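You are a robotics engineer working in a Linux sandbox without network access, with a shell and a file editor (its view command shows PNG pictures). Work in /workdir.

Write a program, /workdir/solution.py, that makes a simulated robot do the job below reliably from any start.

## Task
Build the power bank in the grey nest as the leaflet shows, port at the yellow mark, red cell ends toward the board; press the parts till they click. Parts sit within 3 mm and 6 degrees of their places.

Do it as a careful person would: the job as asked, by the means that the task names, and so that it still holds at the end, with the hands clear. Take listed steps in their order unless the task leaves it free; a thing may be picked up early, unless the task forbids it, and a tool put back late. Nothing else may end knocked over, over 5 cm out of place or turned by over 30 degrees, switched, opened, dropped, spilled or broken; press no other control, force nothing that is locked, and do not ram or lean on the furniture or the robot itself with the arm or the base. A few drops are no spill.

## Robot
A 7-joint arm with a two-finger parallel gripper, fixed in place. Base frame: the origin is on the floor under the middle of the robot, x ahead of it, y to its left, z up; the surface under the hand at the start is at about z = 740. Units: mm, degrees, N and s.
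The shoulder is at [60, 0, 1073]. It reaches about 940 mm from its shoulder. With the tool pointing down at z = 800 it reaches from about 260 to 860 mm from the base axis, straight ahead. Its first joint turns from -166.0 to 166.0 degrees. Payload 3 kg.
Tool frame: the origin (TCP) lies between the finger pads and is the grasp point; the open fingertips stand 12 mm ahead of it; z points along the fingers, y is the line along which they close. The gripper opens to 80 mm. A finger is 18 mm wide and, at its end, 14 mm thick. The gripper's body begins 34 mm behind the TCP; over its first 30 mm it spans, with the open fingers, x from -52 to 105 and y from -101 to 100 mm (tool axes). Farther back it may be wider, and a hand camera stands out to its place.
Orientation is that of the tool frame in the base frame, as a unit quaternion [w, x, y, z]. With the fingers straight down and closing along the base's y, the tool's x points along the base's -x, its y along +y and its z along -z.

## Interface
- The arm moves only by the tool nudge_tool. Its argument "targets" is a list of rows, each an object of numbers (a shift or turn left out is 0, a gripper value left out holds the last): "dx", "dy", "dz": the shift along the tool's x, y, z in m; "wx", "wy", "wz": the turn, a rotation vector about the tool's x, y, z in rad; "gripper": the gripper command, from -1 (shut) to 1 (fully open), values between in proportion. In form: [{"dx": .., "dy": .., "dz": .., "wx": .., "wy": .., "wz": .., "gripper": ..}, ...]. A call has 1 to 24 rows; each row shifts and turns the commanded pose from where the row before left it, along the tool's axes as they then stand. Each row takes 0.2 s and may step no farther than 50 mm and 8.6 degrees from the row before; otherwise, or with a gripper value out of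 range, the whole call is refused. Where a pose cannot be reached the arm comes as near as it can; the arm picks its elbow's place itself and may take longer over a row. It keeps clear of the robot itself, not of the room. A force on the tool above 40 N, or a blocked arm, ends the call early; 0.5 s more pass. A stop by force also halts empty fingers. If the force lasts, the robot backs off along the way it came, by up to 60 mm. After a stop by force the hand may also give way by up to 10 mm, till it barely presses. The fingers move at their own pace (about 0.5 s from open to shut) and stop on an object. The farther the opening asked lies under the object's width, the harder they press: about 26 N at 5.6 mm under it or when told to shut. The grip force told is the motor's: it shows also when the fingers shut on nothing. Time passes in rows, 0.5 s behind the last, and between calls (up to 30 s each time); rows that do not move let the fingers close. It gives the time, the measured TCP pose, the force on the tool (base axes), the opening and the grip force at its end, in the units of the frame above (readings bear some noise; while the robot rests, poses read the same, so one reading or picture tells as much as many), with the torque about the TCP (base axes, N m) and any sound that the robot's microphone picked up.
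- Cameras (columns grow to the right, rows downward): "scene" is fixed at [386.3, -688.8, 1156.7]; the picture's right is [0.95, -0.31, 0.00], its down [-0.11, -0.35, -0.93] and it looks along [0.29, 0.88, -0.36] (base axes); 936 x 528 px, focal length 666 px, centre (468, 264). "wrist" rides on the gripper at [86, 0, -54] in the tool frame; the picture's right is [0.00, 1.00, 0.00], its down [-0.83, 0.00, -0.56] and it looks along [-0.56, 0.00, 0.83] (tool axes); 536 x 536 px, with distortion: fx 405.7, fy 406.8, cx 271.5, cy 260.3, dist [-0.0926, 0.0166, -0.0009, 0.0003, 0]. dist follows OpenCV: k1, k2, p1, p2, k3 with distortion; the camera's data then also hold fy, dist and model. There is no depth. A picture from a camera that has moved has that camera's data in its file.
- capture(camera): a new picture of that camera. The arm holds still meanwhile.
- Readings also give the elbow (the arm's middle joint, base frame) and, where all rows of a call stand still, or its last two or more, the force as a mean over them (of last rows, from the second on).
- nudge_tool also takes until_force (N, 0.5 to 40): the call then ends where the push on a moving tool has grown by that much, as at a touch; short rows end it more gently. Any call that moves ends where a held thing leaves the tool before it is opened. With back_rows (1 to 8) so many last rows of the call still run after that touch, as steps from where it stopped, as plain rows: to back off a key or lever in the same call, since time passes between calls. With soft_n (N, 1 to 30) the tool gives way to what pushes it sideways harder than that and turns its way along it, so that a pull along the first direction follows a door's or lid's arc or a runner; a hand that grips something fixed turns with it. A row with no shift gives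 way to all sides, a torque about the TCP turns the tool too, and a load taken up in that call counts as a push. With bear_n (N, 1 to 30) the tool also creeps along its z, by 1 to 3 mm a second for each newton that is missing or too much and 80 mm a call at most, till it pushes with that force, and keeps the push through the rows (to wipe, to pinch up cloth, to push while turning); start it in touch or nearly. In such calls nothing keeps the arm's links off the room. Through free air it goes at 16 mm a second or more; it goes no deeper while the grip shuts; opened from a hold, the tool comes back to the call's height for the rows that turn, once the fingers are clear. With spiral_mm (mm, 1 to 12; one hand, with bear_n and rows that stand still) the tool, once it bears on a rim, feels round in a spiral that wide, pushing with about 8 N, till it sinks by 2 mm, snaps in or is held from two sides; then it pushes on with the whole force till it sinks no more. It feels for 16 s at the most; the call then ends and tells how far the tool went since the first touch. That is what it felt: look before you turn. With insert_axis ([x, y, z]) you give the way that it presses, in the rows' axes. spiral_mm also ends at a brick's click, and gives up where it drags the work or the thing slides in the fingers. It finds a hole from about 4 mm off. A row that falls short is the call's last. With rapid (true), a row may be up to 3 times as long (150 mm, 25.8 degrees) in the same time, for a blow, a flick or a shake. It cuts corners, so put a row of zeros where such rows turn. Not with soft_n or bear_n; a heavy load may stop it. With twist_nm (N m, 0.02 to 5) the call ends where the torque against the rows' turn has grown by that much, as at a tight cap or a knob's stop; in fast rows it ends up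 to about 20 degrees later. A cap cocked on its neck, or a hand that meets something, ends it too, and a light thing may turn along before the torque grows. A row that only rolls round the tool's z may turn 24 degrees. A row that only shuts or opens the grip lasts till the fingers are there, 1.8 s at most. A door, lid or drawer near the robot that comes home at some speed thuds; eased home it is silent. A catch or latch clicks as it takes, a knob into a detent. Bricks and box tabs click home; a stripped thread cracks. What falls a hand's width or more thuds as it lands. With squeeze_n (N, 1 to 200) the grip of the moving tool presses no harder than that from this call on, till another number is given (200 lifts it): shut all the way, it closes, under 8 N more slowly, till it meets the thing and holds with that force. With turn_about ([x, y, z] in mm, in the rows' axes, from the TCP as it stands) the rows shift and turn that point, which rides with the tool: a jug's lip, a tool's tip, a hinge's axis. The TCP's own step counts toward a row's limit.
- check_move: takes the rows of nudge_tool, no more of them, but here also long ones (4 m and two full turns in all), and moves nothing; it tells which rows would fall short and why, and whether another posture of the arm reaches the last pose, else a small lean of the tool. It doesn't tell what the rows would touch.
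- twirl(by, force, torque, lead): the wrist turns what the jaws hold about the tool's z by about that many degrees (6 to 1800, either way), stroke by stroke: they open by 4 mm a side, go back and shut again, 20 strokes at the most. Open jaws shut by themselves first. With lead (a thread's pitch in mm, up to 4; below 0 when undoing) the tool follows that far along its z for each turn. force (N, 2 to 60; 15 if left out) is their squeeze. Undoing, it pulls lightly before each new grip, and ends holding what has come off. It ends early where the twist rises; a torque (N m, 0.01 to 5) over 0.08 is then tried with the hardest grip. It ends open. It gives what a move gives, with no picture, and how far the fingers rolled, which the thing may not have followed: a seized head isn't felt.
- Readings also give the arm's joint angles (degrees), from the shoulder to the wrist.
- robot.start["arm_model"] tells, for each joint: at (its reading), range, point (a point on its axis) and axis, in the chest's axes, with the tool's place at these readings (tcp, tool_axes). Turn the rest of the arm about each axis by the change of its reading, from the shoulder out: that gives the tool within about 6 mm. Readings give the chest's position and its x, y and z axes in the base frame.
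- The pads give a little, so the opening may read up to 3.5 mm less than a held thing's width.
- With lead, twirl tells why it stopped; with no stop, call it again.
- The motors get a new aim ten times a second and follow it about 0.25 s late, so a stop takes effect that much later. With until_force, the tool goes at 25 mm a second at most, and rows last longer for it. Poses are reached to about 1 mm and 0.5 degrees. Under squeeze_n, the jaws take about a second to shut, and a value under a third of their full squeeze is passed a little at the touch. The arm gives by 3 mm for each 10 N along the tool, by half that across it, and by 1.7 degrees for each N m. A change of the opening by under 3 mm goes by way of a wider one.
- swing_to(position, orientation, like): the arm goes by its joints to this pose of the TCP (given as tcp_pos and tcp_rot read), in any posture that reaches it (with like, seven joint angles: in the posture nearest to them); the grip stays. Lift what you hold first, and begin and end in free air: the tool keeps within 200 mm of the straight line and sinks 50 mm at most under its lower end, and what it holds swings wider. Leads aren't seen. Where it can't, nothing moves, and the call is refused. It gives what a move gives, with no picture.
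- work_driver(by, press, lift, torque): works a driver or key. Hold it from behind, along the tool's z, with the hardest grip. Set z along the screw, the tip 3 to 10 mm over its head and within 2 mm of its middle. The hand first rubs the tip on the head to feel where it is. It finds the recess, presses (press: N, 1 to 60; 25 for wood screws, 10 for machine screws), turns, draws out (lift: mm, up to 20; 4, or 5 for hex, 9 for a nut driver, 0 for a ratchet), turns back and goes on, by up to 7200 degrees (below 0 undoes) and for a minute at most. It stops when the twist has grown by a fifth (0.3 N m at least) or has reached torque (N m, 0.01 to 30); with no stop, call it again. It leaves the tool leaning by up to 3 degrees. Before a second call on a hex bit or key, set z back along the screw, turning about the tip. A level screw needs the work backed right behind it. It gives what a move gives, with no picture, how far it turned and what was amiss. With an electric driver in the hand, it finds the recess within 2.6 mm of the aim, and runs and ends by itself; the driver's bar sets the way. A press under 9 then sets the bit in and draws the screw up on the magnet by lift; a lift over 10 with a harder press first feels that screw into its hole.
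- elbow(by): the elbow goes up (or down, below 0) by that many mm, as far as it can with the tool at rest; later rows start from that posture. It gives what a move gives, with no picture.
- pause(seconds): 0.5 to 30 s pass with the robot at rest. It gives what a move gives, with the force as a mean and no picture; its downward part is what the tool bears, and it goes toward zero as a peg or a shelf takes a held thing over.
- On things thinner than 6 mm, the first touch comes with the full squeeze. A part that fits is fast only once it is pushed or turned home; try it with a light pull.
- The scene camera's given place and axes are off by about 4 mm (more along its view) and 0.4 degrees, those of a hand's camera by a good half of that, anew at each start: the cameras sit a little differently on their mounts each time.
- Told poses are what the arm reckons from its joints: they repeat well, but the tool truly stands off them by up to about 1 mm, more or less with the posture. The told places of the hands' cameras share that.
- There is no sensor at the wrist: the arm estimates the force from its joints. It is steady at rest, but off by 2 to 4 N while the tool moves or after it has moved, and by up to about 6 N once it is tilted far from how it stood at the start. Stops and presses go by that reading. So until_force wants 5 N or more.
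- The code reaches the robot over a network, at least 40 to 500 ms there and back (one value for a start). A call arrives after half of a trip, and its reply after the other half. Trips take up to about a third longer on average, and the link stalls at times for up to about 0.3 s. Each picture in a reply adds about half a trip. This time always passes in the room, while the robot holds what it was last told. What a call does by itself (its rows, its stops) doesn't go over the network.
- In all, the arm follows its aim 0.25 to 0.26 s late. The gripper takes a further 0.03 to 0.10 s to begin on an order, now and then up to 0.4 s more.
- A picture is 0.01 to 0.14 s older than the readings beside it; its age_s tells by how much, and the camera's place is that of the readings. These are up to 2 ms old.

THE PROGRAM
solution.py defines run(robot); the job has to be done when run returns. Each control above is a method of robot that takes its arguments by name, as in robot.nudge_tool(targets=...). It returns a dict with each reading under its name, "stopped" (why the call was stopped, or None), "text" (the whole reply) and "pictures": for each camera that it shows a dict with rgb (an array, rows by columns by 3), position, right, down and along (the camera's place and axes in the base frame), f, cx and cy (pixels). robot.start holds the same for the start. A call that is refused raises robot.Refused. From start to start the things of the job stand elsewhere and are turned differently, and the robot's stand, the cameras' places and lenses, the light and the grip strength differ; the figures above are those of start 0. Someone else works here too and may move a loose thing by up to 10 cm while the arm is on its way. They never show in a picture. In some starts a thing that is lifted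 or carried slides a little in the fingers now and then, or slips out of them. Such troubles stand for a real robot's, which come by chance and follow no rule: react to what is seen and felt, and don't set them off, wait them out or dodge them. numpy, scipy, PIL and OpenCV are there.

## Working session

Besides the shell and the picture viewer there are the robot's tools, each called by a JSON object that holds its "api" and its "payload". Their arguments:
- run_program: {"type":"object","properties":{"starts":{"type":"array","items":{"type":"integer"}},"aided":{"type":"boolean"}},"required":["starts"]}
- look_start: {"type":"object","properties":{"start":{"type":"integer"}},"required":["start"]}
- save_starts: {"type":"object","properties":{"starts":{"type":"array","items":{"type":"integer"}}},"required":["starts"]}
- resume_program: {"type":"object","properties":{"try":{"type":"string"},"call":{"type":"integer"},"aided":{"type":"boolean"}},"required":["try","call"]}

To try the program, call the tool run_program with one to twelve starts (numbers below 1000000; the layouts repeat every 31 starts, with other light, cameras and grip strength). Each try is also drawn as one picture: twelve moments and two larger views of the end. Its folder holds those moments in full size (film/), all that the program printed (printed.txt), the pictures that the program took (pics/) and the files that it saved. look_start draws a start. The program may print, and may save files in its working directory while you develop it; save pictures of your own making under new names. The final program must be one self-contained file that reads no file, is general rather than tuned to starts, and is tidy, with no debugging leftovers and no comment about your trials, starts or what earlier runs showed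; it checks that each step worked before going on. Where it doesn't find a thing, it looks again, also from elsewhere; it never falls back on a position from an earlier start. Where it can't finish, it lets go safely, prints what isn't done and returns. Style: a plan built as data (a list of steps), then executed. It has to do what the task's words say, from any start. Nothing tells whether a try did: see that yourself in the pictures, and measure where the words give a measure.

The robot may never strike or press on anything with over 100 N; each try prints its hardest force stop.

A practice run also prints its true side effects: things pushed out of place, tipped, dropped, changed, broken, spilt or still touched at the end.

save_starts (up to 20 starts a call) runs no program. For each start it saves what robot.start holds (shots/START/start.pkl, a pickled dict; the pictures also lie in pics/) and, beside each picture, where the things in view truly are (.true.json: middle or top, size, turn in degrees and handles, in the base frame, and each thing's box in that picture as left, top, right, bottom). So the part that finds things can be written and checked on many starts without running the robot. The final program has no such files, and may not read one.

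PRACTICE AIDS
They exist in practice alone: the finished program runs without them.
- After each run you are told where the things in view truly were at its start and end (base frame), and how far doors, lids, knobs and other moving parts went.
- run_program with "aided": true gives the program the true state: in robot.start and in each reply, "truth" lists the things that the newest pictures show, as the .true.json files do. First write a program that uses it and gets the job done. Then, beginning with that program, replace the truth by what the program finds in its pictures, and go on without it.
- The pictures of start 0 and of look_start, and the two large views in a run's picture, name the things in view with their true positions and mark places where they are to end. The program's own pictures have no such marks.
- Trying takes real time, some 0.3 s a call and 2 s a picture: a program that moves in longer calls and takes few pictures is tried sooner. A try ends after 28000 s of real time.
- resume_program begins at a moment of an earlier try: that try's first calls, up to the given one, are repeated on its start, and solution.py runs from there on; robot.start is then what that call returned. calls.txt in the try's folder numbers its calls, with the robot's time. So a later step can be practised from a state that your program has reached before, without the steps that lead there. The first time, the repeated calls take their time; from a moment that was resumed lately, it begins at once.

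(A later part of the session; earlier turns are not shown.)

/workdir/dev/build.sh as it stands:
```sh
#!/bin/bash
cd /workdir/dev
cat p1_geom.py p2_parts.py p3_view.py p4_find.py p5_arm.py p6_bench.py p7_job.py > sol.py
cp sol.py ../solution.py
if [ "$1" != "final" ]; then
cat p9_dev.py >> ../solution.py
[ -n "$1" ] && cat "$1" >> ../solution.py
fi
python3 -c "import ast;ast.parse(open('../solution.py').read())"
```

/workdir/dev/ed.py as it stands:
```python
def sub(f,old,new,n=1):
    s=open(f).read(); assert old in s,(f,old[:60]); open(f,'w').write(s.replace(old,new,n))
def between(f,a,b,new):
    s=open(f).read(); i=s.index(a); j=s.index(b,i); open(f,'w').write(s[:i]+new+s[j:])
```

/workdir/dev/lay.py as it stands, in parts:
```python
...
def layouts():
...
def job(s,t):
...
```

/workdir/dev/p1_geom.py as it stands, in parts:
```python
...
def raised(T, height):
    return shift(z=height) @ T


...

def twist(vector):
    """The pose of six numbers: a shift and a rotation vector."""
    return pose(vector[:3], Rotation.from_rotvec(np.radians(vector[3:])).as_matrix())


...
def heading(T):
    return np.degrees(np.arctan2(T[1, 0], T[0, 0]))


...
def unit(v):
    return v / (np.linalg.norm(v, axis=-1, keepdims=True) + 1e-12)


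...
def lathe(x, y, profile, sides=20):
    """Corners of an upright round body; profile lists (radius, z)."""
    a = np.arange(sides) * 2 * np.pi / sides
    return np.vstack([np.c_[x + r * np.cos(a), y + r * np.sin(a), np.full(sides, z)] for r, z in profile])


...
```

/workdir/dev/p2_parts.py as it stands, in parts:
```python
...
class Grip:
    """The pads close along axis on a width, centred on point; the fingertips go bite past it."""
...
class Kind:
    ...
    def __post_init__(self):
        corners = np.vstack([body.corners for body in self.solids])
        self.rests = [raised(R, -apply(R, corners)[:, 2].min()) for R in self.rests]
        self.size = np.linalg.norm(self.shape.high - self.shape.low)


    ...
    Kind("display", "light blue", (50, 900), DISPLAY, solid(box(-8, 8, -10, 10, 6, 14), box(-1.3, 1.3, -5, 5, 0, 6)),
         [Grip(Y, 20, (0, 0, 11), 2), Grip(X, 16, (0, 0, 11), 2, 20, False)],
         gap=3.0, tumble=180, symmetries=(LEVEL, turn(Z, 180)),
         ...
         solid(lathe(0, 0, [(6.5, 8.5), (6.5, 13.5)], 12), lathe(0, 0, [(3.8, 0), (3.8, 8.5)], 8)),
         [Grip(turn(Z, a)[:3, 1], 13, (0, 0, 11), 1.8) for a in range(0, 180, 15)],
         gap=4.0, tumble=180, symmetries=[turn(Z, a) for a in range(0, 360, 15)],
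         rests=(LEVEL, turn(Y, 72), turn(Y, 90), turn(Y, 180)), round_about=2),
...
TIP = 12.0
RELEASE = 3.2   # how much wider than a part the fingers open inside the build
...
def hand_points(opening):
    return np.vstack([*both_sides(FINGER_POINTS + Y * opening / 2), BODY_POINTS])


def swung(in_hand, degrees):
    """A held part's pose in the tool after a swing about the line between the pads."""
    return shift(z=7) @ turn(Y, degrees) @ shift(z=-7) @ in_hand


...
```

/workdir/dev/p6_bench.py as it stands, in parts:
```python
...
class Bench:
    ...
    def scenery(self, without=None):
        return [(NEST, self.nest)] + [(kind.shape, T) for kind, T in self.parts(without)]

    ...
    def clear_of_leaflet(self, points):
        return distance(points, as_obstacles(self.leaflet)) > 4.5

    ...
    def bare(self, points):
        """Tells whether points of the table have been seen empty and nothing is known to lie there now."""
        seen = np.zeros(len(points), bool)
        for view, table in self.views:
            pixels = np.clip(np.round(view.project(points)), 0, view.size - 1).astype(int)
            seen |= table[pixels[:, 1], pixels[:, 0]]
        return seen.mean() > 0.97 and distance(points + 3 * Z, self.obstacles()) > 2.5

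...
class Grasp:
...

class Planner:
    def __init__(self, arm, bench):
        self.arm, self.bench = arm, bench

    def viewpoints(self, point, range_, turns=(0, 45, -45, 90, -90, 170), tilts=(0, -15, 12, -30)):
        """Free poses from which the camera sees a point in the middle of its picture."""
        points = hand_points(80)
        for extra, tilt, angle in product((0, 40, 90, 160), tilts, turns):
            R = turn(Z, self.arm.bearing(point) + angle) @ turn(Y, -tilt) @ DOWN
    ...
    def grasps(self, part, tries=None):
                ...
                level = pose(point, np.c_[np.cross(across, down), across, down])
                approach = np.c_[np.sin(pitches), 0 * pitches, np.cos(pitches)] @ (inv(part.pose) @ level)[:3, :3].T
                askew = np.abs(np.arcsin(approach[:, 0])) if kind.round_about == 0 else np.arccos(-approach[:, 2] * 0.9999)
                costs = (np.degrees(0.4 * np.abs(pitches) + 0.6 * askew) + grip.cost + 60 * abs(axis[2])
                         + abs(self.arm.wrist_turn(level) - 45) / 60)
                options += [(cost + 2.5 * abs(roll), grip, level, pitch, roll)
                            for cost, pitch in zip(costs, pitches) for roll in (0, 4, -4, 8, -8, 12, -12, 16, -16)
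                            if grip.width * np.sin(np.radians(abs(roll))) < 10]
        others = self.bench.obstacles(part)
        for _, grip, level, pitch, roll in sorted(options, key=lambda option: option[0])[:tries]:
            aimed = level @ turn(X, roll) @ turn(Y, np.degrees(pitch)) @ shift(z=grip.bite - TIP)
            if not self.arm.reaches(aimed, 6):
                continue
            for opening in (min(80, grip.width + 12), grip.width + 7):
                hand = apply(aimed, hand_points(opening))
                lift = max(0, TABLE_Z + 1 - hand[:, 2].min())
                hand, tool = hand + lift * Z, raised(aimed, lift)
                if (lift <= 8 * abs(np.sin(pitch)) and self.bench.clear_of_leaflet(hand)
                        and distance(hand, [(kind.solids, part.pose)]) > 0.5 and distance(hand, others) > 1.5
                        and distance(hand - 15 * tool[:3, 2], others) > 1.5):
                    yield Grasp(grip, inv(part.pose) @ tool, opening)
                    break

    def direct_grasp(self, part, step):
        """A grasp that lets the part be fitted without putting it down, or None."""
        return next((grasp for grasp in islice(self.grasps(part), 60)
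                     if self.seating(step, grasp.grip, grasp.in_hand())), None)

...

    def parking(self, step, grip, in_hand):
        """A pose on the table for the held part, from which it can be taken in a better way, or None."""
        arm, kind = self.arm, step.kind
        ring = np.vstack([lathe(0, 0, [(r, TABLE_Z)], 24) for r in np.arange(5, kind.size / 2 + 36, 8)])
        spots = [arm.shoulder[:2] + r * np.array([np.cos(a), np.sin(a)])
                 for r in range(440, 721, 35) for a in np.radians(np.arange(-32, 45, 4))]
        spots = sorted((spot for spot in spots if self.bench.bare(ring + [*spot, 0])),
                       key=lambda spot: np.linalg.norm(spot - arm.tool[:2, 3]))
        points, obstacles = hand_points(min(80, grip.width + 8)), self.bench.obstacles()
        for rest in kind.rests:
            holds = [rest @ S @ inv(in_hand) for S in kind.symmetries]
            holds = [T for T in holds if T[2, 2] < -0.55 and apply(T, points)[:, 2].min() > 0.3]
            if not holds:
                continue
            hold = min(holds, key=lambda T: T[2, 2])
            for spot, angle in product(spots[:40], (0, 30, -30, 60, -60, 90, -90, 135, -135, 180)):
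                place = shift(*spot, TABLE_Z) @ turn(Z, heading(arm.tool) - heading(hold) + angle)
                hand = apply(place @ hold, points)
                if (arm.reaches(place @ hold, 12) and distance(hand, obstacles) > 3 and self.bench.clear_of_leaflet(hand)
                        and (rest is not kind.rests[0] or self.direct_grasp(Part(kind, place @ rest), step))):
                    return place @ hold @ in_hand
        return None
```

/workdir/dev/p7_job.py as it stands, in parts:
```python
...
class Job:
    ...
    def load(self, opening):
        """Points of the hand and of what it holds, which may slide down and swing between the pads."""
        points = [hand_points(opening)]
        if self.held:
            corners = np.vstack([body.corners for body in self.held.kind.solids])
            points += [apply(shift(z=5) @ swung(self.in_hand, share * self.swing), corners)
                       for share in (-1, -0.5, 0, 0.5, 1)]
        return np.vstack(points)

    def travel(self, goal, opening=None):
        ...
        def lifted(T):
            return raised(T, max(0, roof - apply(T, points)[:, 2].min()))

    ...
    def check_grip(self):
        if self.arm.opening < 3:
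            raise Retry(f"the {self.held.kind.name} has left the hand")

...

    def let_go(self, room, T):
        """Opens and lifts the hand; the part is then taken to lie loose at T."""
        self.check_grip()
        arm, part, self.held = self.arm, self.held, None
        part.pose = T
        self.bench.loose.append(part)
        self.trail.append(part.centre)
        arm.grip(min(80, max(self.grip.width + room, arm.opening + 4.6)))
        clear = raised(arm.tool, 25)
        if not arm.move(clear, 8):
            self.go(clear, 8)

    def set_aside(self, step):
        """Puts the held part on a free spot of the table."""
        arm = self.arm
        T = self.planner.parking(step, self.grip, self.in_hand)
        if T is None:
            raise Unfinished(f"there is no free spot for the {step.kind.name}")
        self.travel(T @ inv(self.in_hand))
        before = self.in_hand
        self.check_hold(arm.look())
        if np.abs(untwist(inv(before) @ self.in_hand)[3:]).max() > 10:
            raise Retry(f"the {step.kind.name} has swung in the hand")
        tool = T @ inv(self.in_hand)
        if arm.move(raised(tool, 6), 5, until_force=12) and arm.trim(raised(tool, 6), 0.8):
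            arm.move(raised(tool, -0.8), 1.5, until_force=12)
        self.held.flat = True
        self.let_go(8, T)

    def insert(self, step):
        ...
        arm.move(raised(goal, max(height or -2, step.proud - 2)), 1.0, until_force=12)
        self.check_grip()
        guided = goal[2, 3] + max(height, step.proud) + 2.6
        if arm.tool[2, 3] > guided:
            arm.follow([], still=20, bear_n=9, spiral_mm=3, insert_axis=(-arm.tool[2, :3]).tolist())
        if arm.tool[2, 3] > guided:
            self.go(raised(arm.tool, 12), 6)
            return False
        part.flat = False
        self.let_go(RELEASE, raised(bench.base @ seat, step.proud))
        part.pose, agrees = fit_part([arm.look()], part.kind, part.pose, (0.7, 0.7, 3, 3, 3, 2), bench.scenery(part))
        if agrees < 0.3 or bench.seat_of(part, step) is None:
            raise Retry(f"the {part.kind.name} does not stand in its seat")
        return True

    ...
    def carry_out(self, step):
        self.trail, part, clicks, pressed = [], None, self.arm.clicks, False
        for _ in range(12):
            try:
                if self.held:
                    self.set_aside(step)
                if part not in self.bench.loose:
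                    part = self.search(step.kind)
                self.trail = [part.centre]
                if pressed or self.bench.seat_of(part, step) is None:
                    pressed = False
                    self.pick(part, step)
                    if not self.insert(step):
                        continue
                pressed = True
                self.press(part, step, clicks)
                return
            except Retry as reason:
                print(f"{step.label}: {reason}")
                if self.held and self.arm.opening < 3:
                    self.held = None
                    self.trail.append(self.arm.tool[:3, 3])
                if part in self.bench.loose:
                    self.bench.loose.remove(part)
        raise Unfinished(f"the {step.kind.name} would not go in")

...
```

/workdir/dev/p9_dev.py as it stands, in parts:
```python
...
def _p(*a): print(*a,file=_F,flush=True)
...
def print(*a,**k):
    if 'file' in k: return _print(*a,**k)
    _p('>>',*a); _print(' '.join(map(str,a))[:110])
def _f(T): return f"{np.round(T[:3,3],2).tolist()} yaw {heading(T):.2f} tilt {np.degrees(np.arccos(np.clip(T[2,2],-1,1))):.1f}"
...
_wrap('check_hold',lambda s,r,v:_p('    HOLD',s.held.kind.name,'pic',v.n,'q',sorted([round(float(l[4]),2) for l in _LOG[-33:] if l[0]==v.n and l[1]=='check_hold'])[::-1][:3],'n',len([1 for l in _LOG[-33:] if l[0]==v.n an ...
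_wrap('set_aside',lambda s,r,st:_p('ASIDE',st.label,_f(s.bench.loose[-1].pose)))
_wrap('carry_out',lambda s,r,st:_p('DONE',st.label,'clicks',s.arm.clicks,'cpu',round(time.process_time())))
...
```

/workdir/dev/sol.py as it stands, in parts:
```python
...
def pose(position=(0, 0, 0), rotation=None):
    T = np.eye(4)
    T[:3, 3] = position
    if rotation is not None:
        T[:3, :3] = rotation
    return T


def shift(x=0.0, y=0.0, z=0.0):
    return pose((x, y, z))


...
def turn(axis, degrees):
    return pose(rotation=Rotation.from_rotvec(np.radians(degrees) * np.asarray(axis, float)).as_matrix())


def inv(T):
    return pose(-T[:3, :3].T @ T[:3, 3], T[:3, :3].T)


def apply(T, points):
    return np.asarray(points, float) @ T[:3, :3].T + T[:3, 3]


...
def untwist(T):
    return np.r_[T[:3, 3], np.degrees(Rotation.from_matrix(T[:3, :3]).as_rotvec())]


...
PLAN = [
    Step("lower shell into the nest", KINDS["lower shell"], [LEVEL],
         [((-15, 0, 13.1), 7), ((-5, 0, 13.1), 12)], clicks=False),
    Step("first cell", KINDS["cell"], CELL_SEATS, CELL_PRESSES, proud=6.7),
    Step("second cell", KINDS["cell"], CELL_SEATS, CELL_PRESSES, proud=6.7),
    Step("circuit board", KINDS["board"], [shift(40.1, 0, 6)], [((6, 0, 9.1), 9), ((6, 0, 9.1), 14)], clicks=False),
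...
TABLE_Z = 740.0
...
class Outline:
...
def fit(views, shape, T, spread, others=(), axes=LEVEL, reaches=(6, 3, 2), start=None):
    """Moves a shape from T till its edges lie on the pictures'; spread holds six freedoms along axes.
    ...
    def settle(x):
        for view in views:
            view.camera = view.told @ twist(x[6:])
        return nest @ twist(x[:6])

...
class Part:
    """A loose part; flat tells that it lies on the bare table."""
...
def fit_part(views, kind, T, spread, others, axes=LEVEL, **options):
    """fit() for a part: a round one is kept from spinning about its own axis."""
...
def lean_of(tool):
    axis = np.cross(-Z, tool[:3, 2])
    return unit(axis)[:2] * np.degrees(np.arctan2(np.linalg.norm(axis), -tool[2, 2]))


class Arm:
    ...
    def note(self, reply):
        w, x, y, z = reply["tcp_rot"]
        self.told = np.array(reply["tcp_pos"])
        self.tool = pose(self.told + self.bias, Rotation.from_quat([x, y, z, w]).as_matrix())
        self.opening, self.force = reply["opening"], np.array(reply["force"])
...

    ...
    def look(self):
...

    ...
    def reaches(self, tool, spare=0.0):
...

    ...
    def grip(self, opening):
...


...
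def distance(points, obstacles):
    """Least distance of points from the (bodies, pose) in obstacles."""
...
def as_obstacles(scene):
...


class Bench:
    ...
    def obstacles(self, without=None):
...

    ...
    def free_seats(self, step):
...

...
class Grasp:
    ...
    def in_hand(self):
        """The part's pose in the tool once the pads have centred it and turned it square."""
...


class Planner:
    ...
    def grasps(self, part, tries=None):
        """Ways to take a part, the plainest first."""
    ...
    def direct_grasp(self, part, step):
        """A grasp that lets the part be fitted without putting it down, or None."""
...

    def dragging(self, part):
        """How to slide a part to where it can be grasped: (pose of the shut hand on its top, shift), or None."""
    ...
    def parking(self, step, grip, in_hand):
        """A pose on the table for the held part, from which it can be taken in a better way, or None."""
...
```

```bash
cd /workdir/dev; tail -42 ../runs/024_start18/log.txt | cut -c1-260; grep -A9 SURVEY ../runs/024_start18/log.txt | tail -2 | cut -c1-400; grep " drag " ../runs/024_start25/log.txt | cut -c1-200; grep "INSPECT upper" ../runs/024_start25/log.txt | cut -c1-250; cat show.py
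```

```text
DONE upper shell clicks 4 cpu 51
  t446.5 travel n15 at [768.8, -281.1, 810.1] err [-0.3, 0.8, 1.4, -0.1, 0.1, 0.1] F [0.4, -0.6, 2.4] op 80.0  J [-2, 63, -31, 65, 32, 60, -14]
  PIC 64 dbias [ 0.16 -0.24 -0.44]
  t450.0 travel n7 at [769.9, -278.0, 808.3] err [0.8, -0.9, -0.3, -0.2, 0.1, -0.1] F [0.1, -0.2, 2.7] op 80.0  J [-5, 62, -26, 66, 26, 58, -56]
  PIC 65 dbias [-0.41  0.23  0.17]
    locate button pics [64, 65] mid [761.0, -278.0, 752.0] n 50 flat True q 0.84 merit 84 [761.1, -278.4, 747.8] [761.12, -278.35, 741.14] yaw -0.00 tilt 0.2
    locate button pics [64, 65] mid [761.0, -278.0, 752.0] n 45 flat False q 0.90 merit 89 [761.3, -278.3, 747.7] [761.71, -278.27, 741.03] yaw 140.70 tilt 3.4
INSPECT button [ 763. -280.  747.] ([761.1, -278.4, 747.8], '[761.12, -278.35, 741.14] yaw -0.00 tilt 0.2', True) truth [('push bu', [761.0, -278.0, 747.0], 61.0, 0)]
  t453.9 travel n2 at [761.0, -277.4, 810.4] err [-0.0, 0.9, 0.1, 0.2, -0.3, -0.3] F [0.4, 0.6, 2.3] op 24.8  J [-5, 59, -24, 70, 26, 56, -63]
  PIC 66 dbias [ 0.18 -0.25  0.04]
    fit measure button pic 66 q 0.92 d [0.8, 0.36, -0.87, 0.26, -0.31, -0.09] -> [761.95, -277.96, 740.27] yaw -0.09 tilt 0.6
  t457.3 pick n5 at [761.0, -278.2, 777.7] err [-0.8, -0.1, 0.2, -0.2, 0.1, 0.0] F [0.5, -0.6, 1.5] op 24.8 {'until_force': 10}
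  t458.9 trim n1 at [762.2, -278.5, 777.5] err [0.7, -0.4, -0.1, -0.1, 0.0, 0.0] F [1.3, 0.0, 1.7] op 24.8 
  PIC 67 dbias [0.12 0.17 0.21]
    fit measure button pic 67 q 0.95 d [0.53, 0.23, -0.31, 0.3, -0.68, 1.34] -> [761.73, -278.09, 740.83] yaw 1.33 tilt 1.0
    fit measure button pic 67 q 0.94 d [0.24, 0.15, -0.19, 0.14, -0.33, 0.0] -> [762.01, -277.92, 740.63] yaw -0.00 tilt 1.3
  t461.5 pick n2 at [760.7, -277.8, 762.2] err [-0.8, 0.4, 0.1, -0.2, 0.4, 0.0] F [-0.2, -0.2, 1.3] op 24.8 {'until_force': 10}
  t463.0 trim n1 at [761.7, -278.3, 762.2] err [0.5, -0.3, 0.1, 0.3, -0.4, 0.0] F [-0.9, 0.6, 1.4] op 24.8 
  PIC 68 dbias [-0.02  0.08 -0.21]
    fit measure button pic 68 q 0.95 d [0.68, 0.37, -0.46, 0.38, -1.0, 0.09] -> [761.92, -277.94, 740.69] yaw 0.08 tilt 1.3
    fit measure button pic 68 q 0.95 d [0.18, 0.18, -0.16, 0.17, -0.32, 0.03] -> [762.14, -277.73, 740.53] yaw 0.02 tilt 1.7
  t465.6 pick n0 at [761.7, -278.2, 762.0] err [] F [-0.8, 0.6, 1.5] op 11.5 
  PIC 69 dbias [ 0.1   0.   -0.01]
    fit pick button pic 69 q 0.85 d [-0.43, 0.13, 0.1, 0.17, -1.02, -0.58] -> [762.51, -277.68, 740.59] yaw 0.58 tilt 2.3
  t468.2 pick n3 at [761.5, -278.4, 776.5] err [-0.3, -0.2, -0.5, -0.1, 0.0, -0.0] F [0.7, -0.7, 1.8] op 11.5 
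PICKED button lean [ 0.3 -0.5] turn 52 stretch 671 grip 13 (0, 0, 11) 1.8
  t469.6 travel n3 at [761.4, -278.0, 809.7] err [-0.1, 0.4, -0.5, 0.0, -0.0, -0.0] F [0.0, 0.3, 3.3] op 11.5  J [-5, 60, -25, 70, 27, 56, -64]
  !! None stopped in row 12: the held thing left the tool; the commanded pose is now the measured one
  t472.7 travel n17 at [733.8, -83.0, 811.2] err [20.6, -140.0, 0.3, 0.8, -1.0, -25.5] F [0.3, 0.6, 2.0] op 0.0  J [10, 44, -19, 96, 19, 43, -82]
>> push button: stopped in row 12: the held thing left the tool; the commanded pose is now the measured one
  t476.4 travel n11 at [662.3, -76.6, 916.8] err [-0.4, -2.4, 0.1, -0.2, 0.2, 0.0] F [-0.9, 0.9, 2.1] op 80.0  J [29, 27, -39, 113, 22, 48, -15]
  PIC 70 dbias [ 0.16 -0.39 -0.11]
  t479.9 travel n6 at [764.8, -191.5, 812.1] err [0.2, 0.1, 0.1, -0.1, -0.1, 0.2] F [-1.6, 0.3, 2.5] op 80.0  J [8, 57, -32, 79, 33, 54, -16]
  PIC 71 dbias [-0.22  0.3   0.26]
  t483.5 travel n7 at [765.0, -186.6, 811.8] err [1.0, 0.2, -0.2, 0.1, -0.1, -0.2] F [-0.1, 0.5, 2.6] op 80.0  J [3, 54, -23, 79, 24, 52, -57]
  PIC 72 dbias [-0.34 -0.4  -0.26]
    locate button pics [71, 72] mid [761.0, -192.0, 746.0] n 50 flat True q 0.90 merit 82 [761.9, -191.4, 746.8] [761.87, -191.37, 753.46] yaw -180.00 tilt 179.6
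    locate button pics [71, 72] mid [761.0, -192.0, 746.0] n 45 flat False q 0.91 merit 84 [761.7, -191.4, 747.0] [761.36, -191.41, 753.65] yaw -63.28 tilt 176.7
INSPECT button [ 759. -190.  750.] ([761.9, -191.4, 746.8], '[761.87, -191.37, 753.46] yaw -180.00 tilt 179.6', True) truth [('push bu', [761.0, -191.0, 747.0], -25.0, 180)]
>> Stopped: the button lies where the hand cannot get at it. Not done: push button.
  t492.4 stand_clear n4 at [763.5, -187.2, 851.1] err [-1.1, -0.2, -0.4, -0.0, -0.1, -0.1] F [-1.8, 0.2, 0.5] op 80.0 
  t494.6 stand_clear n4 at [687.0, -166.7, 931.3] err [0.8, -0.1, 0.2, 0.0, -0.0, -0.0] F [-1.1, -0.3, 2.4] op 80.0 
   leaflet [('[926.41, 5.01, 740.0] yaw 2.50 tilt 0.0', array([  -6.5       , -221.43668377,    0.        ]), array([190.        , 200.26349587, 267.        ]))] clutter [[690.0, -211.0], [587.0, -586.0], [689.0, -211.0], [801.0, 309.0]]
  t45.0 travel n11 at [567.2, 20.5, 857.4] err [0.7, -0.2, 1.1, -0.1, 0.1, 0.2] F [0.1, -1.2, 0.7] op 80.0  J [38, 18, -33, 136, 19, 31, -13]
  t500.0 drag n10 at [777.2, -58.8, 770.8] err [0.7, -0.6, 7.1, 0.2, -0.2, -0.1] F [0.5, -0.5, -0.4] op 0.0 {'until_force': 6}
  t502.0 drag n0 at [777.4, -58.6, 770.7] err [] F [0.1, -0.6, 6.5] op 0.0 {'bear_n': 8}
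  t509.1 drag n23 at [747.8, -142.8, 770.7] err [1.2, 0.4, 0.0, 0.1, -0.0, 0.0] F [0.2, 1.7, 7.3] op 0.0 {'bear_n': 8}
  t511.4 drag n4 at [746.9, -143.5, 791.3] err [-0.9, -0.7, -4.4, 0.0, 0.2, 0.0] F [-0.4, -0.6, 1.6] op 0.0 
INSPECT upper shell [778. -58. 751.] ([776.5, -58.2, 752.3], '[776.5, -58.21, 741.15] yaw -88.43 tilt 0.1', True) truth [('upper s', [777.0, -58.0, 749.0], -89.0, 0)]
INSPECT upper shell [ 750. -139.  750.] ([747.9, -138.3, 752.2], '[747.91, -138.26, 741.02] yaw -87.82 tilt 0.1', True) truth [('upper s', [748.0, -138.0, 749.0], -88.0, 0)]
import sys
from util import *
# show.py run n1,n2,.. [half] [cols] [cx cy]
r=sys.argv[1]; ns=[int(x) for x in sys.argv[2].split(',')]; h=int(sys.argv[3]) if len(sys.argv)>3 else 268; cols=int(sys.argv[4]) if len(sys.argv)>4 else 3
c=(int(sys.argv[5]),int(sys.argv[6])) if len(sys.argv)>6 else (268,268)
P,L=load(r,'dev.pkl'); ims=[]
for n in ns:
    ims.append(crop(P[n][0],c,h,420)); cv2.putText(ims[-1],f'{n}',(5,15),0,.5,(255,255,255))
sheet(ims,cols)
```

```bash
cd /workdir/dev; cat > chain.py <<'E'
from lay import *
import time
L=layouts(); rng=np.random.default_rng(1)
def setup(s,upto):
    j=job(s,L[s]); b=j.bench
    for step in PLAN[:upto]:
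        c=[p for p in b.loose if p.kind is step.kind]
        if c: b.loose.remove(c[0])
        b.fitted.append((step.kind,b.free_seats(step)[0]))
    step=PLAN[upto]; b.loose=[p for p in b.loose if p.kind is not step.kind]
    b.bare=lambda pts: distance(pts+3*Z,b.obstacles())>2.5 and distance(pts+3*Z,as_obstacles(b.leaflet))>2.5
    return j,step
def tilt(T): return round(np.degrees(np.arccos(np.clip(T[2,2],-1,1))))
def chain(j,step,T):
    k=step.kind; b=j.bench; out=[]
    for _ in range(7):
        part=Part(k,T); g=j.planner.direct_grasp(part,step)
        if g: return True,out+[f'fit(lean {np.linalg.norm(lean_of(T@g.tool)):.0f})']
        g=next(j.planner.grasps(part),None)
        if g is None:
            d=j.planner.dragging(part)
            if d is None: return False,out+['NOGRASP']
            out.append('drag'); T=pose(d[1])@T; continue
        j.arm.tool=T@g.tool; T2=j.planner.parking(step,g.grip,g.in_hand())
        if T2 is None: return False,out+['NOPARK']
        out.append(f"w{g.grip.width:.0f} {np.linalg.norm(lean_of(T@g.tool)):.0f}>{np.linalg.norm(lean_of(T2@inv(g.in_hand()))):.0f}={tilt(T2)}"); T=T2
        if k.name=='button' and tilt(T)==90:
            T=shift(*T[:2,3],740)@turn(Z,np.degrees(np.arctan2(T[1,2],T[0,2])))@k.rests[1]
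    return False,out
if __name__=='__main__':
  N=int(sys.argv[2]) if len(sys.argv)>2 else 6
  for upto in eval(sys.argv[1]):
    k=PLAN[upto].kind
    for rest in k.rests[1:]:
        for trial in range(N):
            s=rng.choice(sorted(L)); j,step=setup(s,upto)
            while True:
                p=rng.uniform([520,-300],[800,300]); T=shift(*p,740.1)@turn(Z,rng.uniform(0,360))@rest
                if distance(apply(T,k.shape.corners),j.bench.obstacles()+as_obstacles(j.bench.leaflet))>14: break
            t=time.time(); print(k.name,tilt(rest),'x' if abs(rest[2,1])>0.1 else 'y',p.round(),*chain(j,step,T),f'{time.time()-t:.0f}s',flush=True)
E
export OMP_NUM_THREADS=1 OPENBLAS_NUM_THREADS=1; python3 chain.py [4] 5 > /tmp/c4.txt & python3 chain.py [6] 5; wait; cat /tmp/c4.txt
```

```text
button 72 y [ 786. -214.] False ['w13 4>4=72', 'w13 12>12=72', 'w13 12>12=72', 'w13 12>12=72', 'w13 12>12=72', 'w13 12>12=72', 'w13 12>12=72'] 3s
button 72 y [607. -46.] True ['fit(lean 52)'] 0s
button 72 y [ 674. -283.] True ['fit(lean 48)'] 0s
button 72 y [ 671. -102.] True ['fit(lean 52)'] 0s
button 72 y [ 647. -220.] True ['fit(lean 52)'] 0s
button 90 y [ 577. -143.] True ['w13 20>2=72', 'fit(lean 45)'] 1s
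button 90 y [723.  25.] True ['w13 40>22=72', 'w13 28>28=72', 'w13 36>36=72', 'fit(lean 52)'] 2s
button 90 y [565. 282.] True ['w13 52>34=72', 'fit(lean 52)'] 0s
button 90 y [695. 166.] True ['w13 32>14=72', 'w13 32>40=0', 'fit(lean 0)'] 1s
button 90 y [ 777. -276.] True ['w13 32>14=72', 'w13 32>40=0', 'fit(lean 0)'] 1s
button 180 y [537.  85.] False ['NOGRASP'] 6s
button 180 y [ 686. -144.] False ['NOGRASP'] 6s
button 180 y [574. 181.] False ['NOGRASP'] 6s
button 180 y [543. 213.] False ['NOGRASP'] 5s
button 180 y [ 652. -136.] False ['NOGRASP'] 6s
display 42 y [ 786. -214.] True ['w20 4>4=42', 'fit(lean 16)'] 0s
display 42 y [607. -46.] True ['fit(lean 40)'] 0s
display 42 y [ 674. -283.] True ['fit(lean 40)'] 0s
display 42 y [ 671. -102.] True ['fit(lean 40)'] 0s
display 42 y [ 647. -220.] True ['fit(lean 36)'] 0s
display 50 x [ 577. -143.] True ['w16 36>14=0', 'fit(lean 0)'] 0s
display 50 x [723.  25.] True ['w16 28>22=0', 'fit(lean 0)'] 0s
display 50 x [565. 282.] True ['w16 48>2=0', 'fit(lean 0)'] 0s
display 50 x [695. 166.] True ['w16 48>2=0', 'fit(lean 0)'] 0s
display 50 x [ 777. -276.] True ['w16 48>2=0', 'fit(lean 0)'] 0s
display 90 y [ 686. -144.] True ['w20 44>4=42', 'fit(lean 40)'] 0s
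display 90 y [663.   7.] True ['w20 52>4=42', 'fit(lean 36)'] 0s
display 90 y [749. 110.] True ['w20 52>4=42', 'fit(lean 40)'] 0s
display 90 y [574. 181.] True ['w20 52>4=42', 'fit(lean 40)'] 0s
display 90 y [759. 217.] True ['w20 24>24=42', 'fit(lean 36)'] 0s
display 90 x [ 599. -171.] True ['w16 52>12=50', 'w16 48>2=0', 'fit(lean 0)'] 1s
display 90 x [771. -46.] True ['w16 44>4=50', 'w16 40>10=0', 'fit(lean 0)'] 1s
display 90 x [527. 104.] True ['w16 36>54=0', 'fit(lean 0)'] 0s
display 90 x [ 735. -173.] True ['w16 36>54=0', 'fit(lean 0)'] 0s
display 90 x [538. 195.] True ['w16 52>12=50', 'w16 48>2=0', 'fit(lean 0)'] 1s
display 180 y [609. 115.] False ['w20 48>48=180', 'w20 0>0=180', 'w20 0>0=180', 'w20 0>0=180', 'w20 0>0=180', 'w20 0>0=180', 'w20 0>0=180'] 2s
display 180 y [ 631. -297.] False ['w20 52>52=180', 'w20 0>0=180', 'w20 0>0=180', 'w20 0>0=180', 'w20 0>0=180', 'w20 0>0=180', 'w20 0>0=180'] 2s
display 180 y [550.  80.] False ['w20 52>52=180', 'w20 0>0=180', 'w20 0>0=180', 'w20 0>0=180', 'w20 0>0=180', 'w20 0>0=180', 'w20 0>0=180'] 2s
display 180 y [723.  92.] False ['w20 52>52=180', 'w20 0>0=180', 'w20 0>0=180', 'w20 0>0=180', 'w20 0>0=180', 'w20 0>0=180', 'w20 0>0=180'] 2s
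display 180 y [ 672. -182.] False ['w20 4>4=180', 'w20 0>0=180', 'w20 0>0=180', 'w20 0>0=180', 'w20 0>0=180', 'w20 0>0=180', 'w20 0>0=180'] 2s
```

```bash
cd /workdir/dev; python3 - <<'E'
from ed import *
sub('p2_parts.py',"""         [Grip(turn(Z, a)[:3, 1], 13, (0, 0, 11), 1.8) for a in range(0, 180, 15)],
""","""         [Grip(turn(Z, a)[:3, 1], *grip) for a in range(0, 180, 15)
          for grip in [(13, (0, 0, 11), 1.8), (7.5, (0, 0, 3), 1.8, 30, False)]],
""")
sub('p2_parts.py',"""        corners = np.vstack([body.corners for body in self.solids])
        self.rests = [raised(R, -apply(R, corners)[:, 2].min()) for R in self.rests]
""","""        self.corners = np.vstack([body.corners for body in self.solids])
        self.rests = [raised(R, -lowest(R, self.corners)) for R in self.rests]
""")
sub('p1_geom.py','''def twist(vector):''','''def lowest(T, points):
    return apply(T, points)[:, 2].min()


def twist(vector):''')
between('p6_bench.py','''        others = self.bench.obstacles(part)
        for _, grip''','''    def direct_grasp''','''        others = self.bench.obstacles(part)
        for _, grip, level, pitch, roll in sorted(options, key=lambda option: option[0])[:tries]:
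            aimed = level @ turn(X, roll) @ turn(Y, np.degrees(pitch)) @ shift(z=grip.bite - TIP)
            if not self.arm.reaches(aimed, 6):
                continue
            for opening in (min(80, grip.width + 12), grip.width + 7):
                points = hand_points(opening)
                lift = max(0, TABLE_Z + 1 - lowest(aimed, points))
                tool = raised(aimed, lift)
                hand, grasp = apply(tool, points), Grasp(grip, inv(part.pose) @ tool, opening)
                if (lift <= 8 * abs(np.sin(pitch)) and self.bench.clear_of_leaflet(hand)
                        and distance(hand, [(kind.solids, part.pose)]) > 0.5
                        and min(distance(hand - back * tool[:3, 2], others) for back in (0, 15)) > 1.5
                        and distance(hand_points(grip.width + 1), [(kind.solids, grasp.in_hand())]) > 0):
                    yield grasp
                    break

''')
s=open('p6_bench.py').read(); s=s[:s.index('    def parking(self')]+'''    def promising(self, part, step, handier):
        """Tells whether a part that lay like this could be fitted, or else be laid in one of the handier rests."""
        grasp = next(self.grasps(part, 200), None)
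        return grasp and (any(release_pose(part.kind, rest, grasp.grip, grasp.in_hand()) is not None for rest in handier)
                          or self.direct_grasp(part, step))

    def parking(self, step, grip, in_hand):
        """A pose over the table in which to let go of the held part, so as to take it in a better way, or None."""
        arm, bench, kind = self.arm, self.bench, step.kind
        ring = np.vstack([lathe(0, 0, [(r, TABLE_Z)], 24) for r in np.arange(5, kind.size / 2 + 36, 8)])
        spots = [arm.shoulder[:2] + r * turn(Z, a)[:2, 0] for r in range(440, 721, 35) for a in range(-32, 45, 4)]
        spots = sorted((spot for spot in spots if bench.bare(ring + [*spot, 0])),
                       key=lambda spot: np.linalg.norm(spot - arm.tool[:2, 3]))
        points, obstacles, last_resort = hand_points(min(80, grip.width + 8)), bench.obstacles(), None
        for k, rest in enumerate(kind.rests):
            hold = release_pose(kind, rest, grip, in_hand)
            if hold is None:
                continue
            for spot, angle in product(spots[:40:4], sorted(range(-150, 181, 30), key=abs)):
                place = shift(*spot, TABLE_Z) @ turn(Z, heading(arm.tool) - heading(hold) + angle)
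                hand = apply(place @ hold, points)
                if arm.reaches(place @ hold, 12) and distance(hand, obstacles) > 3 and bench.clear_of_leaflet(hand):
                    if self.promising(Part(kind, place @ rest), step, kind.rests[:k]):
                        return place @ hold @ in_hand
                    if last_resort is None:
                        last_resort = place @ hold @ in_hand
        return last_resort


'''
s=s.replace('''class Planner:''','''def release_pose(kind, rest, grip, in_hand):
    """The tool's pose over the origin from which a held part comes to lie as in rest, or None.

    Upright, the part is set down; into the other rests it may tip and sink the last bit by itself.
    """
    hold = min((rest @ S @ inv(in_hand) for S in kind.symmetries), key=lambda T: T[2, 2])
    points = hand_points(min(80, grip.width + 8))
    for tip, sink in [(0, 0)] if rest is kind.rests[0] else product((0, 8, 16), (0, 5)):
        T = twist([0, 0, 0, *-tip * unit(lean_of(hold)), 0]) @ hold
        T = raised(T, sink - lowest(T @ in_hand, kind.corners))
        if T[2, 2] < -0.55 and lowest(T, points) > 0.3:
            return T
    return None


class Planner:''')
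open('p6_bench.py','w').write(s)
sub('p7_job.py',"""            corners = np.vstack([body.corners for body in self.held.kind.solids])
            points += [apply(shift(z=5) @ swung(self.in_hand, share * self.swing), corners)
""","""            points += [apply(shift(z=5) @ swung(self.in_hand, share * self.swing), self.held.kind.corners)
""")
sub('p7_job.py',"roof - apply(T, points)[:, 2].min()","roof - lowest(T, points)")
between('p7_job.py','''    def let_go(self''','''        arm.grip(min(80, max(self.grip.width''','''    def let_go(self, room):
        """Opens the fingers by room and lifts them."""
        self.check_grip()
        arm, self.held = self.arm, None
        self.trail.append(arm.tool[:3, 3])
''')
sub('p7_job.py',"""        self.held.flat = True
        self.let_go(8, T)
""","""        self.let_go(8)
""")
sub('p7_job.py',"""        part.flat = False
        self.let_go(RELEASE, raised(bench.base @ seat, step.proud))
        part.pose, agrees = fit_part([arm.look()], part.kind, part.pose, (0.7, 0.7, 3, 3, 3, 2), bench.scenery(part))
""","""        self.let_go(RELEASE)
        part.pose, agrees = fit_part([arm.look()], part.kind, raised(bench.base @ seat, step.proud),
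                                     (0.7, 0.7, 3, 3, 3, 2), bench.scenery())
        part.flat = False
        bench.loose.append(part)
""")
sub('p7_job.py',"for _ in range(12):\n            try:","for _ in range(20):\n            try:")
sub('p9_dev.py',"_f(s.bench.loose[-1].pose)","np.round(s.trail[-1]),'lean',np.round(lean_of(s.arm.tool)),'part',_f(s.arm.tool@s.in_hand)")
E
./build.sh; export OMP_NUM_THREADS=1 OPENBLAS_NUM_THREADS=1; python3 chain.py [4] 6 > /tmp/c4.txt & python3 chain.py [6] 10; wait; cat /tmp/c4.txt
```

```text
button 72 y [ 786. -214.] True ['w13 4>4=72', 'w13 28>44=0', 'fit(lean 0)'] 3s
button 72 y [607. -46.] True ['fit(lean 52)'] 0s
button 72 y [ 674. -283.] True ['fit(lean 48)'] 0s
button 72 y [ 671. -102.] True ['fit(lean 52)'] 0s
button 72 y [ 647. -220.] True ['fit(lean 52)'] 0s
button 72 y [ 577. -143.] True ['fit(lean 45)'] 1s
button 72 y [723.  25.] True ['fit(lean 45)'] 1s
button 72 y [565. 282.] True ['fit(lean 52)'] 0s
button 72 y [695. 166.] True ['w13 32>40=0', 'fit(lean 0)'] 1s
button 72 y [ 777. -276.] True ['w13 32>40=0', 'fit(lean 0)'] 1s
button 90 y [537.  85.] True ['w13 52>34=72', 'fit(lean 52)'] 1s
button 90 y [ 686. -144.] True ['w13 44>26=72', 'w13 40>32=0', 'fit(lean 0)'] 1s
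button 90 y [574. 181.] True ['w13 52>34=72', 'fit(lean 52)'] 1s
button 90 y [543. 213.] True ['w13 40>22=72', 'fit(lean 52)'] 3s
button 90 y [ 652. -136.] True ['w13 40>22=72', 'w13 40>32=0', 'fit(lean 0)'] 1s
button 90 y [ 599. -171.] True ['w13 32>14=72', 'w13 32>40=0', 'fit(lean 0)'] 1s
button 90 y [ 790. -210.] True ['w13 52>34=72', 'fit(lean 52)'] 1s
button 90 y [771. -46.] True ['w13 32>14=72', 'w13 32>40=0', 'fit(lean 0)'] 1s
button 90 y [ 735. -173.] True ['w13 28>10=72', 'fit(lean 44)'] 1s
button 90 y [538. 195.] True ['w13 36>18=72', 'fit(lean 48)'] 1s
button 180 y [609. 115.] True ['w8 36>56=88', 'w13 52>36=72', 'fit(lean 52)'] 3s
button 180 y [ 631. -297.] True ['w8 36>56=88', 'w13 52>36=72', 'fit(lean 52)'] 3s
button 180 y [550.  80.] True ['w8 36>56=88', 'w13 36>52=0', 'fit(lean 0)'] 3s
button 180 y [723.  92.] False ['w8 36>36=180', 'w8 36>36=180', 'w8 36>36=180', 'w8 36>36=180', 'w8 36>36=180', 'w8 36>36=180', 'w8 36>36=180'] 51s
button 180 y [ 672. -182.] True ['w8 36>56=88', 'w13 36>52=0', 'fit(lean 0)'] 3s
button 180 y [ 588. -146.] True ['w8 36>56=88', 'w13 36>52=0', 'fit(lean 0)'] 3s
button 180 y [625. -47.] True ['w8 36>56=88', 'w13 52>36=72', 'fit(lean 52)'] 3s
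button 180 y [648.  52.] True ['w8 36>56=88', 'w13 24>8=72', 'fit(lean 45)'] 5s
button 180 y [622. -31.] True ['w8 36>56=88', 'w13 52>36=72', 'fit(lean 52)'] 3s
button 180 y [ 551. -178.] True ['w8 36>56=88', 'w13 36>52=0', 'fit(lean 0)'] 3s
display 42 y [ 786. -214.] True ['w20 4>4=42', 'fit(lean 16)'] 0s
display 42 y [607. -46.] True ['fit(lean 40)'] 0s
display 42 y [ 674. -283.] True ['fit(lean 40)'] 0s
display 42 y [ 671. -102.] True ['fit(lean 40)'] 0s
display 42 y [ 647. -220.] True ['fit(lean 36)'] 0s
display 42 y [ 577. -143.] True ['fit(lean 36)'] 0s
display 50 x [723.  25.] True ['w16 28>22=0', 'fit(lean 0)'] 0s
display 50 x [565. 282.] True ['w16 48>2=0', 'fit(lean 0)'] 0s
display 50 x [695. 166.] True ['w16 48>2=0', 'fit(lean 0)'] 0s
display 50 x [ 777. -276.] True ['w16 48>2=0', 'fit(lean 0)'] 0s
display 50 x [537.  85.] True ['w16 36>14=0', 'fit(lean 0)'] 0s
display 50 x [ 686. -144.] True ['w16 36>14=0', 'fit(lean 0)'] 0s
display 90 y [574. 181.] True ['w20 52>4=42', 'fit(lean 40)'] 0s
display 90 y [543. 213.] True ['w20 48>0=42', 'fit(lean 32)'] 0s
display 90 y [ 652. -136.] True ['w20 40>8=42', 'fit(lean 40)'] 0s
display 90 y [ 599. -171.] True ['w20 32>16=42', 'fit(lean 36)'] 0s
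display 90 y [771. -46.] True ['w20 32>16=42', 'fit(lean 36)'] 0s
display 90 y [527. 104.] True ['w20 52>4=42', 'fit(lean 40)'] 0s
display 90 x [ 735. -173.] True ['w16 36>54=0', 'fit(lean 0)'] 0s
display 90 x [538. 195.] True ['w16 52>12=50', 'w16 48>2=0', 'fit(lean 0)'] 1s
display 90 x [609. 115.] True ['w16 44>4=50', 'w16 32>18=0', 'fit(lean 0)'] 1s
display 90 x [ 631. -297.] True ['w16 36>4=50', 'w16 36>14=0', 'fit(lean 0)'] 1s
display 90 x [550.  80.] True ['w16 40>0=50', 'w16 36>14=0', 'fit(lean 0)'] 1s
display 90 x [723.  92.] True ['w16 44>4=50', 'w16 40>10=0', 'fit(lean 0)'] 1s
display 180 y [ 672. -182.] False ['w20 4>4=180', 'NOGRASP'] 21s
display 180 y [ 588. -146.] True ['w20 52>30=98', 'w20 52>4=42', 'fit(lean 40)'] 1s
display 180 y [625. -47.] True ['w20 52>30=98', 'w20 48>8=42', 'fit(lean 40)'] 1s
display 180 y [648.  52.] True ['w20 52>30=98', 'w20 44>12=42', 'fit(lean 40)'] 1s
display 180 y [622. -31.] True ['w20 52>30=98', 'w20 52>4=42', 'fit(lean 40)'] 1s
display 180 y [ 551. -178.] True ['w20 52>30=98', 'w20 52>4=42', 'fit(lean 40)'] 1s
```

```bash
cd /workdir/dev; python3 - <<'E'
from ed import *
sub('p2_parts.py',"[Grip(Y, 20, (0, 0, 11), 2), Grip(X, 16, (0, 0, 11), 2, 20, False)],",
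"""[Grip(Y, 20, (0, 0, 11), 2), Grip(X, 16, (0, 0, 11), 2, 20, False),
          Grip(Y, 20, (0, 0, 9), 2, 25, False), Grip(X, 16, (0, 0, 9), 2, 25, False)],""")
sub('p6_bench.py',"if T[2, 2] < -0.55 and lowest(T, points) > 0.3:","if T[2, 2] < -0.62 and lowest(T, points) > 0.3:")
between('p6_bench.py',"            for spot, angle in product(spots[:40:4]","        return last_resort","""            places = (shift(*spot, TABLE_Z) @ turn(Z, heading(arm.tool) - heading(hold) + angle)
                      for spot in spots[::2] for angle in sorted(range(-160, 181, 20), key=abs))
            for place in islice((place for place in places if free(place @ hold)), 60):
                if self.promising(Part(kind, place @ rest), step, kind.rests[:k]):
                    return place @ hold @ in_hand
                if last_resort is None:
                    last_resort = place @ hold @ in_hand
""")
sub('p6_bench.py',"""        for k, rest in enumerate(kind.rests):
            hold = release""","""
        def free(tool):
            hand = apply(tool, points)
            return arm.reaches(tool, 12) and distance(hand, obstacles) > 3 and bench.clear_of_leaflet(hand)

        for k, rest in enumerate(kind.rests):
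            hold = release""")
sub('chain.py',"""        if k.name=='button' and tilt(T)==90:
            T=shift(*T[:2,3],740)@turn(Z,np.degrees(np.arctan2(T[1,2],T[0,2])))@k.rests[1]
""","""        T=settle(k,T)
""")
sub('chain.py',"def chain(","""def settle(k,T):
    if k.name=='cell': return T
    rests=[r for r in k.rests if not(k.name=='button' and tilt(r)==90)]
    R,S=max(((r,S) for r in rests for S in k.symmetries),key=lambda x:(x[0]@x[1])[2,:3]@T[2,:3])
    R=R@S; return shift(*T[:2,3],740+rng.uniform(-.7,1.2))@turn(Z,heading(T@inv(R)))@R
def chain(""")
sub('chain.py',"shift(*p,740.1)","shift(*p,740+rng.uniform(-.7,1.2))")
E
./build.sh; export OMP_NUM_THREADS=1 OPENBLAS_NUM_THREADS=1; python3 chain.py [4] 20 > /tmp/c4.txt & python3 chain.py [6] 30 > /tmp/c6.txt; wait; grep -c True /tmp/c4.txt /tmp/c6.txt; grep -h False /tmp/c4.txt /tmp/c6.txt; grep -h " 180 " /tmp/c4.txt | head -8;  grep -h " 180 " /tmp/c6.txt | head -8; awk '{print $NF}' /tmp/c4.txt /tmp/c6.txt | sort -n | tail -3
```

```text
/tmp/c4.txt:100
/tmp/c6.txt:90
display 180 y [627.   2.] True ['w20 52>30=98', 'w20 52>4=42', 'fit(lean 36)'] 1s
display 180 y [740. -84.] True ['w20 48>34=98', 'w20 52>4=42', 'fit(lean 40)'] 1s
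display 180 y [795. 139.] True ['w20 24>24=180', 'w20 48>34=98', 'w20 12>36=42', 'fit(lean 16)'] 21s
display 180 y [ 659. -192.] True ['w20 52>30=98', 'w20 52>4=42', 'fit(lean 40)'] 1s
display 180 y [ 628. -158.] True ['w20 52>30=98', 'w20 52>4=42', 'fit(lean 40)'] 1s
display 180 y [566. -91.] True ['w20 52>30=98', 'w20 52>4=42', 'fit(lean 40)'] 1s
display 180 y [761. 253.] True ['w20 16>16=180', 'w20 44>30=106', 'w20 52>4=42', 'fit(lean 40)'] 20s
display 180 y [579. 156.] True ['w16 52>30=98', 'w16 52>12=50', 'w16 48>2=0', 'fit(lean 0)'] 1s
button 180 y [ 590. -240.] True ['w8 36>46=98', 'fit(lean 52)'] 3s
button 180 y [796. -56.] True ['w8 36>46=98', 'fit(lean 52)'] 2s
button 180 y [600. 268.] True ['w13 52>30=98', 'fit(lean 48)'] 1s
button 180 y [ 719. -170.] True ['w8 36>46=98', 'w13 32>40=0', 'fit(lean 0)'] 3s
button 180 y [568.  68.] True ['w8 36>46=98', 'fit(lean 45)'] 3s
button 180 y [798. 136.] True ['w13 36>36=180', 'w13 52>30=98', 'w13 28>28=72', 'fit(lean 48)'] 8s
button 180 y [606.   8.] True ['w8 36>46=98', 'fit(lean 52)'] 3s
button 180 y [ 564. -134.] True ['w8 36>46=98', 'w13 32>40=0', 'fit(lean 0)'] 3s
21s
37s
39s
```

```bash
cd /workdir/dev; cat > f_drop.py <<'E'

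# ---- practice only: let parts go in mid-carry
_DROPS=dict(COUNTS); _RNG=[None]
_plain=Arm.follow
def _faulty(self,poses,opening=None,still=3,**o):
    job=_JOB[0]; f=sys._getframe(1)
    if _RNG[0] is None: _RNG[0]=np.random.default_rng(int(abs(self.robot.start['pictures']['wrist']['rgb'].sum()))+SEED)
    if f.f_code.co_name=='travel' and job and job.held and f.f_back.f_code.co_name=='insert' and len(poses)>=MINLEN and _DROPS.get(job.held.kind.name,0)>0:
        _DROPS[job.held.kind.name]-=1
        k=int(_RNG[0].uniform(*WHERE)*len(poses)); k=min(k,len(poses)-1); poses=poses[:k+3]
        if len(poses)>20: _plain(self,poses[:-20],None,0); k-=len(poses)-20; poses=poses[-20:]
        rows=[dict(zip(("dx","dy","dz","wx","wy","wz"),map(float,np.r_[v[:3]/1000,np.radians(v[3:])]))) for v in (untwist(inv(a)@b) for a,b in zip([self.tool]+poses,poses))]+[{"dx":0.0} for _ in range(3)]
        rows[k]['gripper']=float(min(1,(self.opening+7)/40-1)); rows[-1]['gripper']=-1.0
        self.note(self.robot.nudge_tool(targets=rows)); _plain(self,[],0,4)
        if self.opening>3: _plain(self,[],self.opening+8,4); _plain(self,[raised(self.tool,25)],None,3); _plain(self,[],0,4)
        _p('INJECT drop',job.held.kind.name,np.round(poses[k][:3,3])); self.stopped='let go on purpose'; return False
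    return _plain(self,poses,opening,still,**o)
Arm.follow=_faulty
E
cat > inj.sh <<'E'
#!/bin/bash
# inj.sh hookfile 'python settings'
cd /workdir/dev; (echo; echo "$2"; cat $1) > _inj.py; ./build.sh _inj.py
E
chmod +x inj.sh; ./inj.sh f_drop.py "COUNTS={'lower shell':2,'cell':1,'board':4,'display':3,'upper shell':2,'button':3}; SEED=0; WHERE=(0.15,0.55); MINLEN=5"
```

```text
(no output)
```

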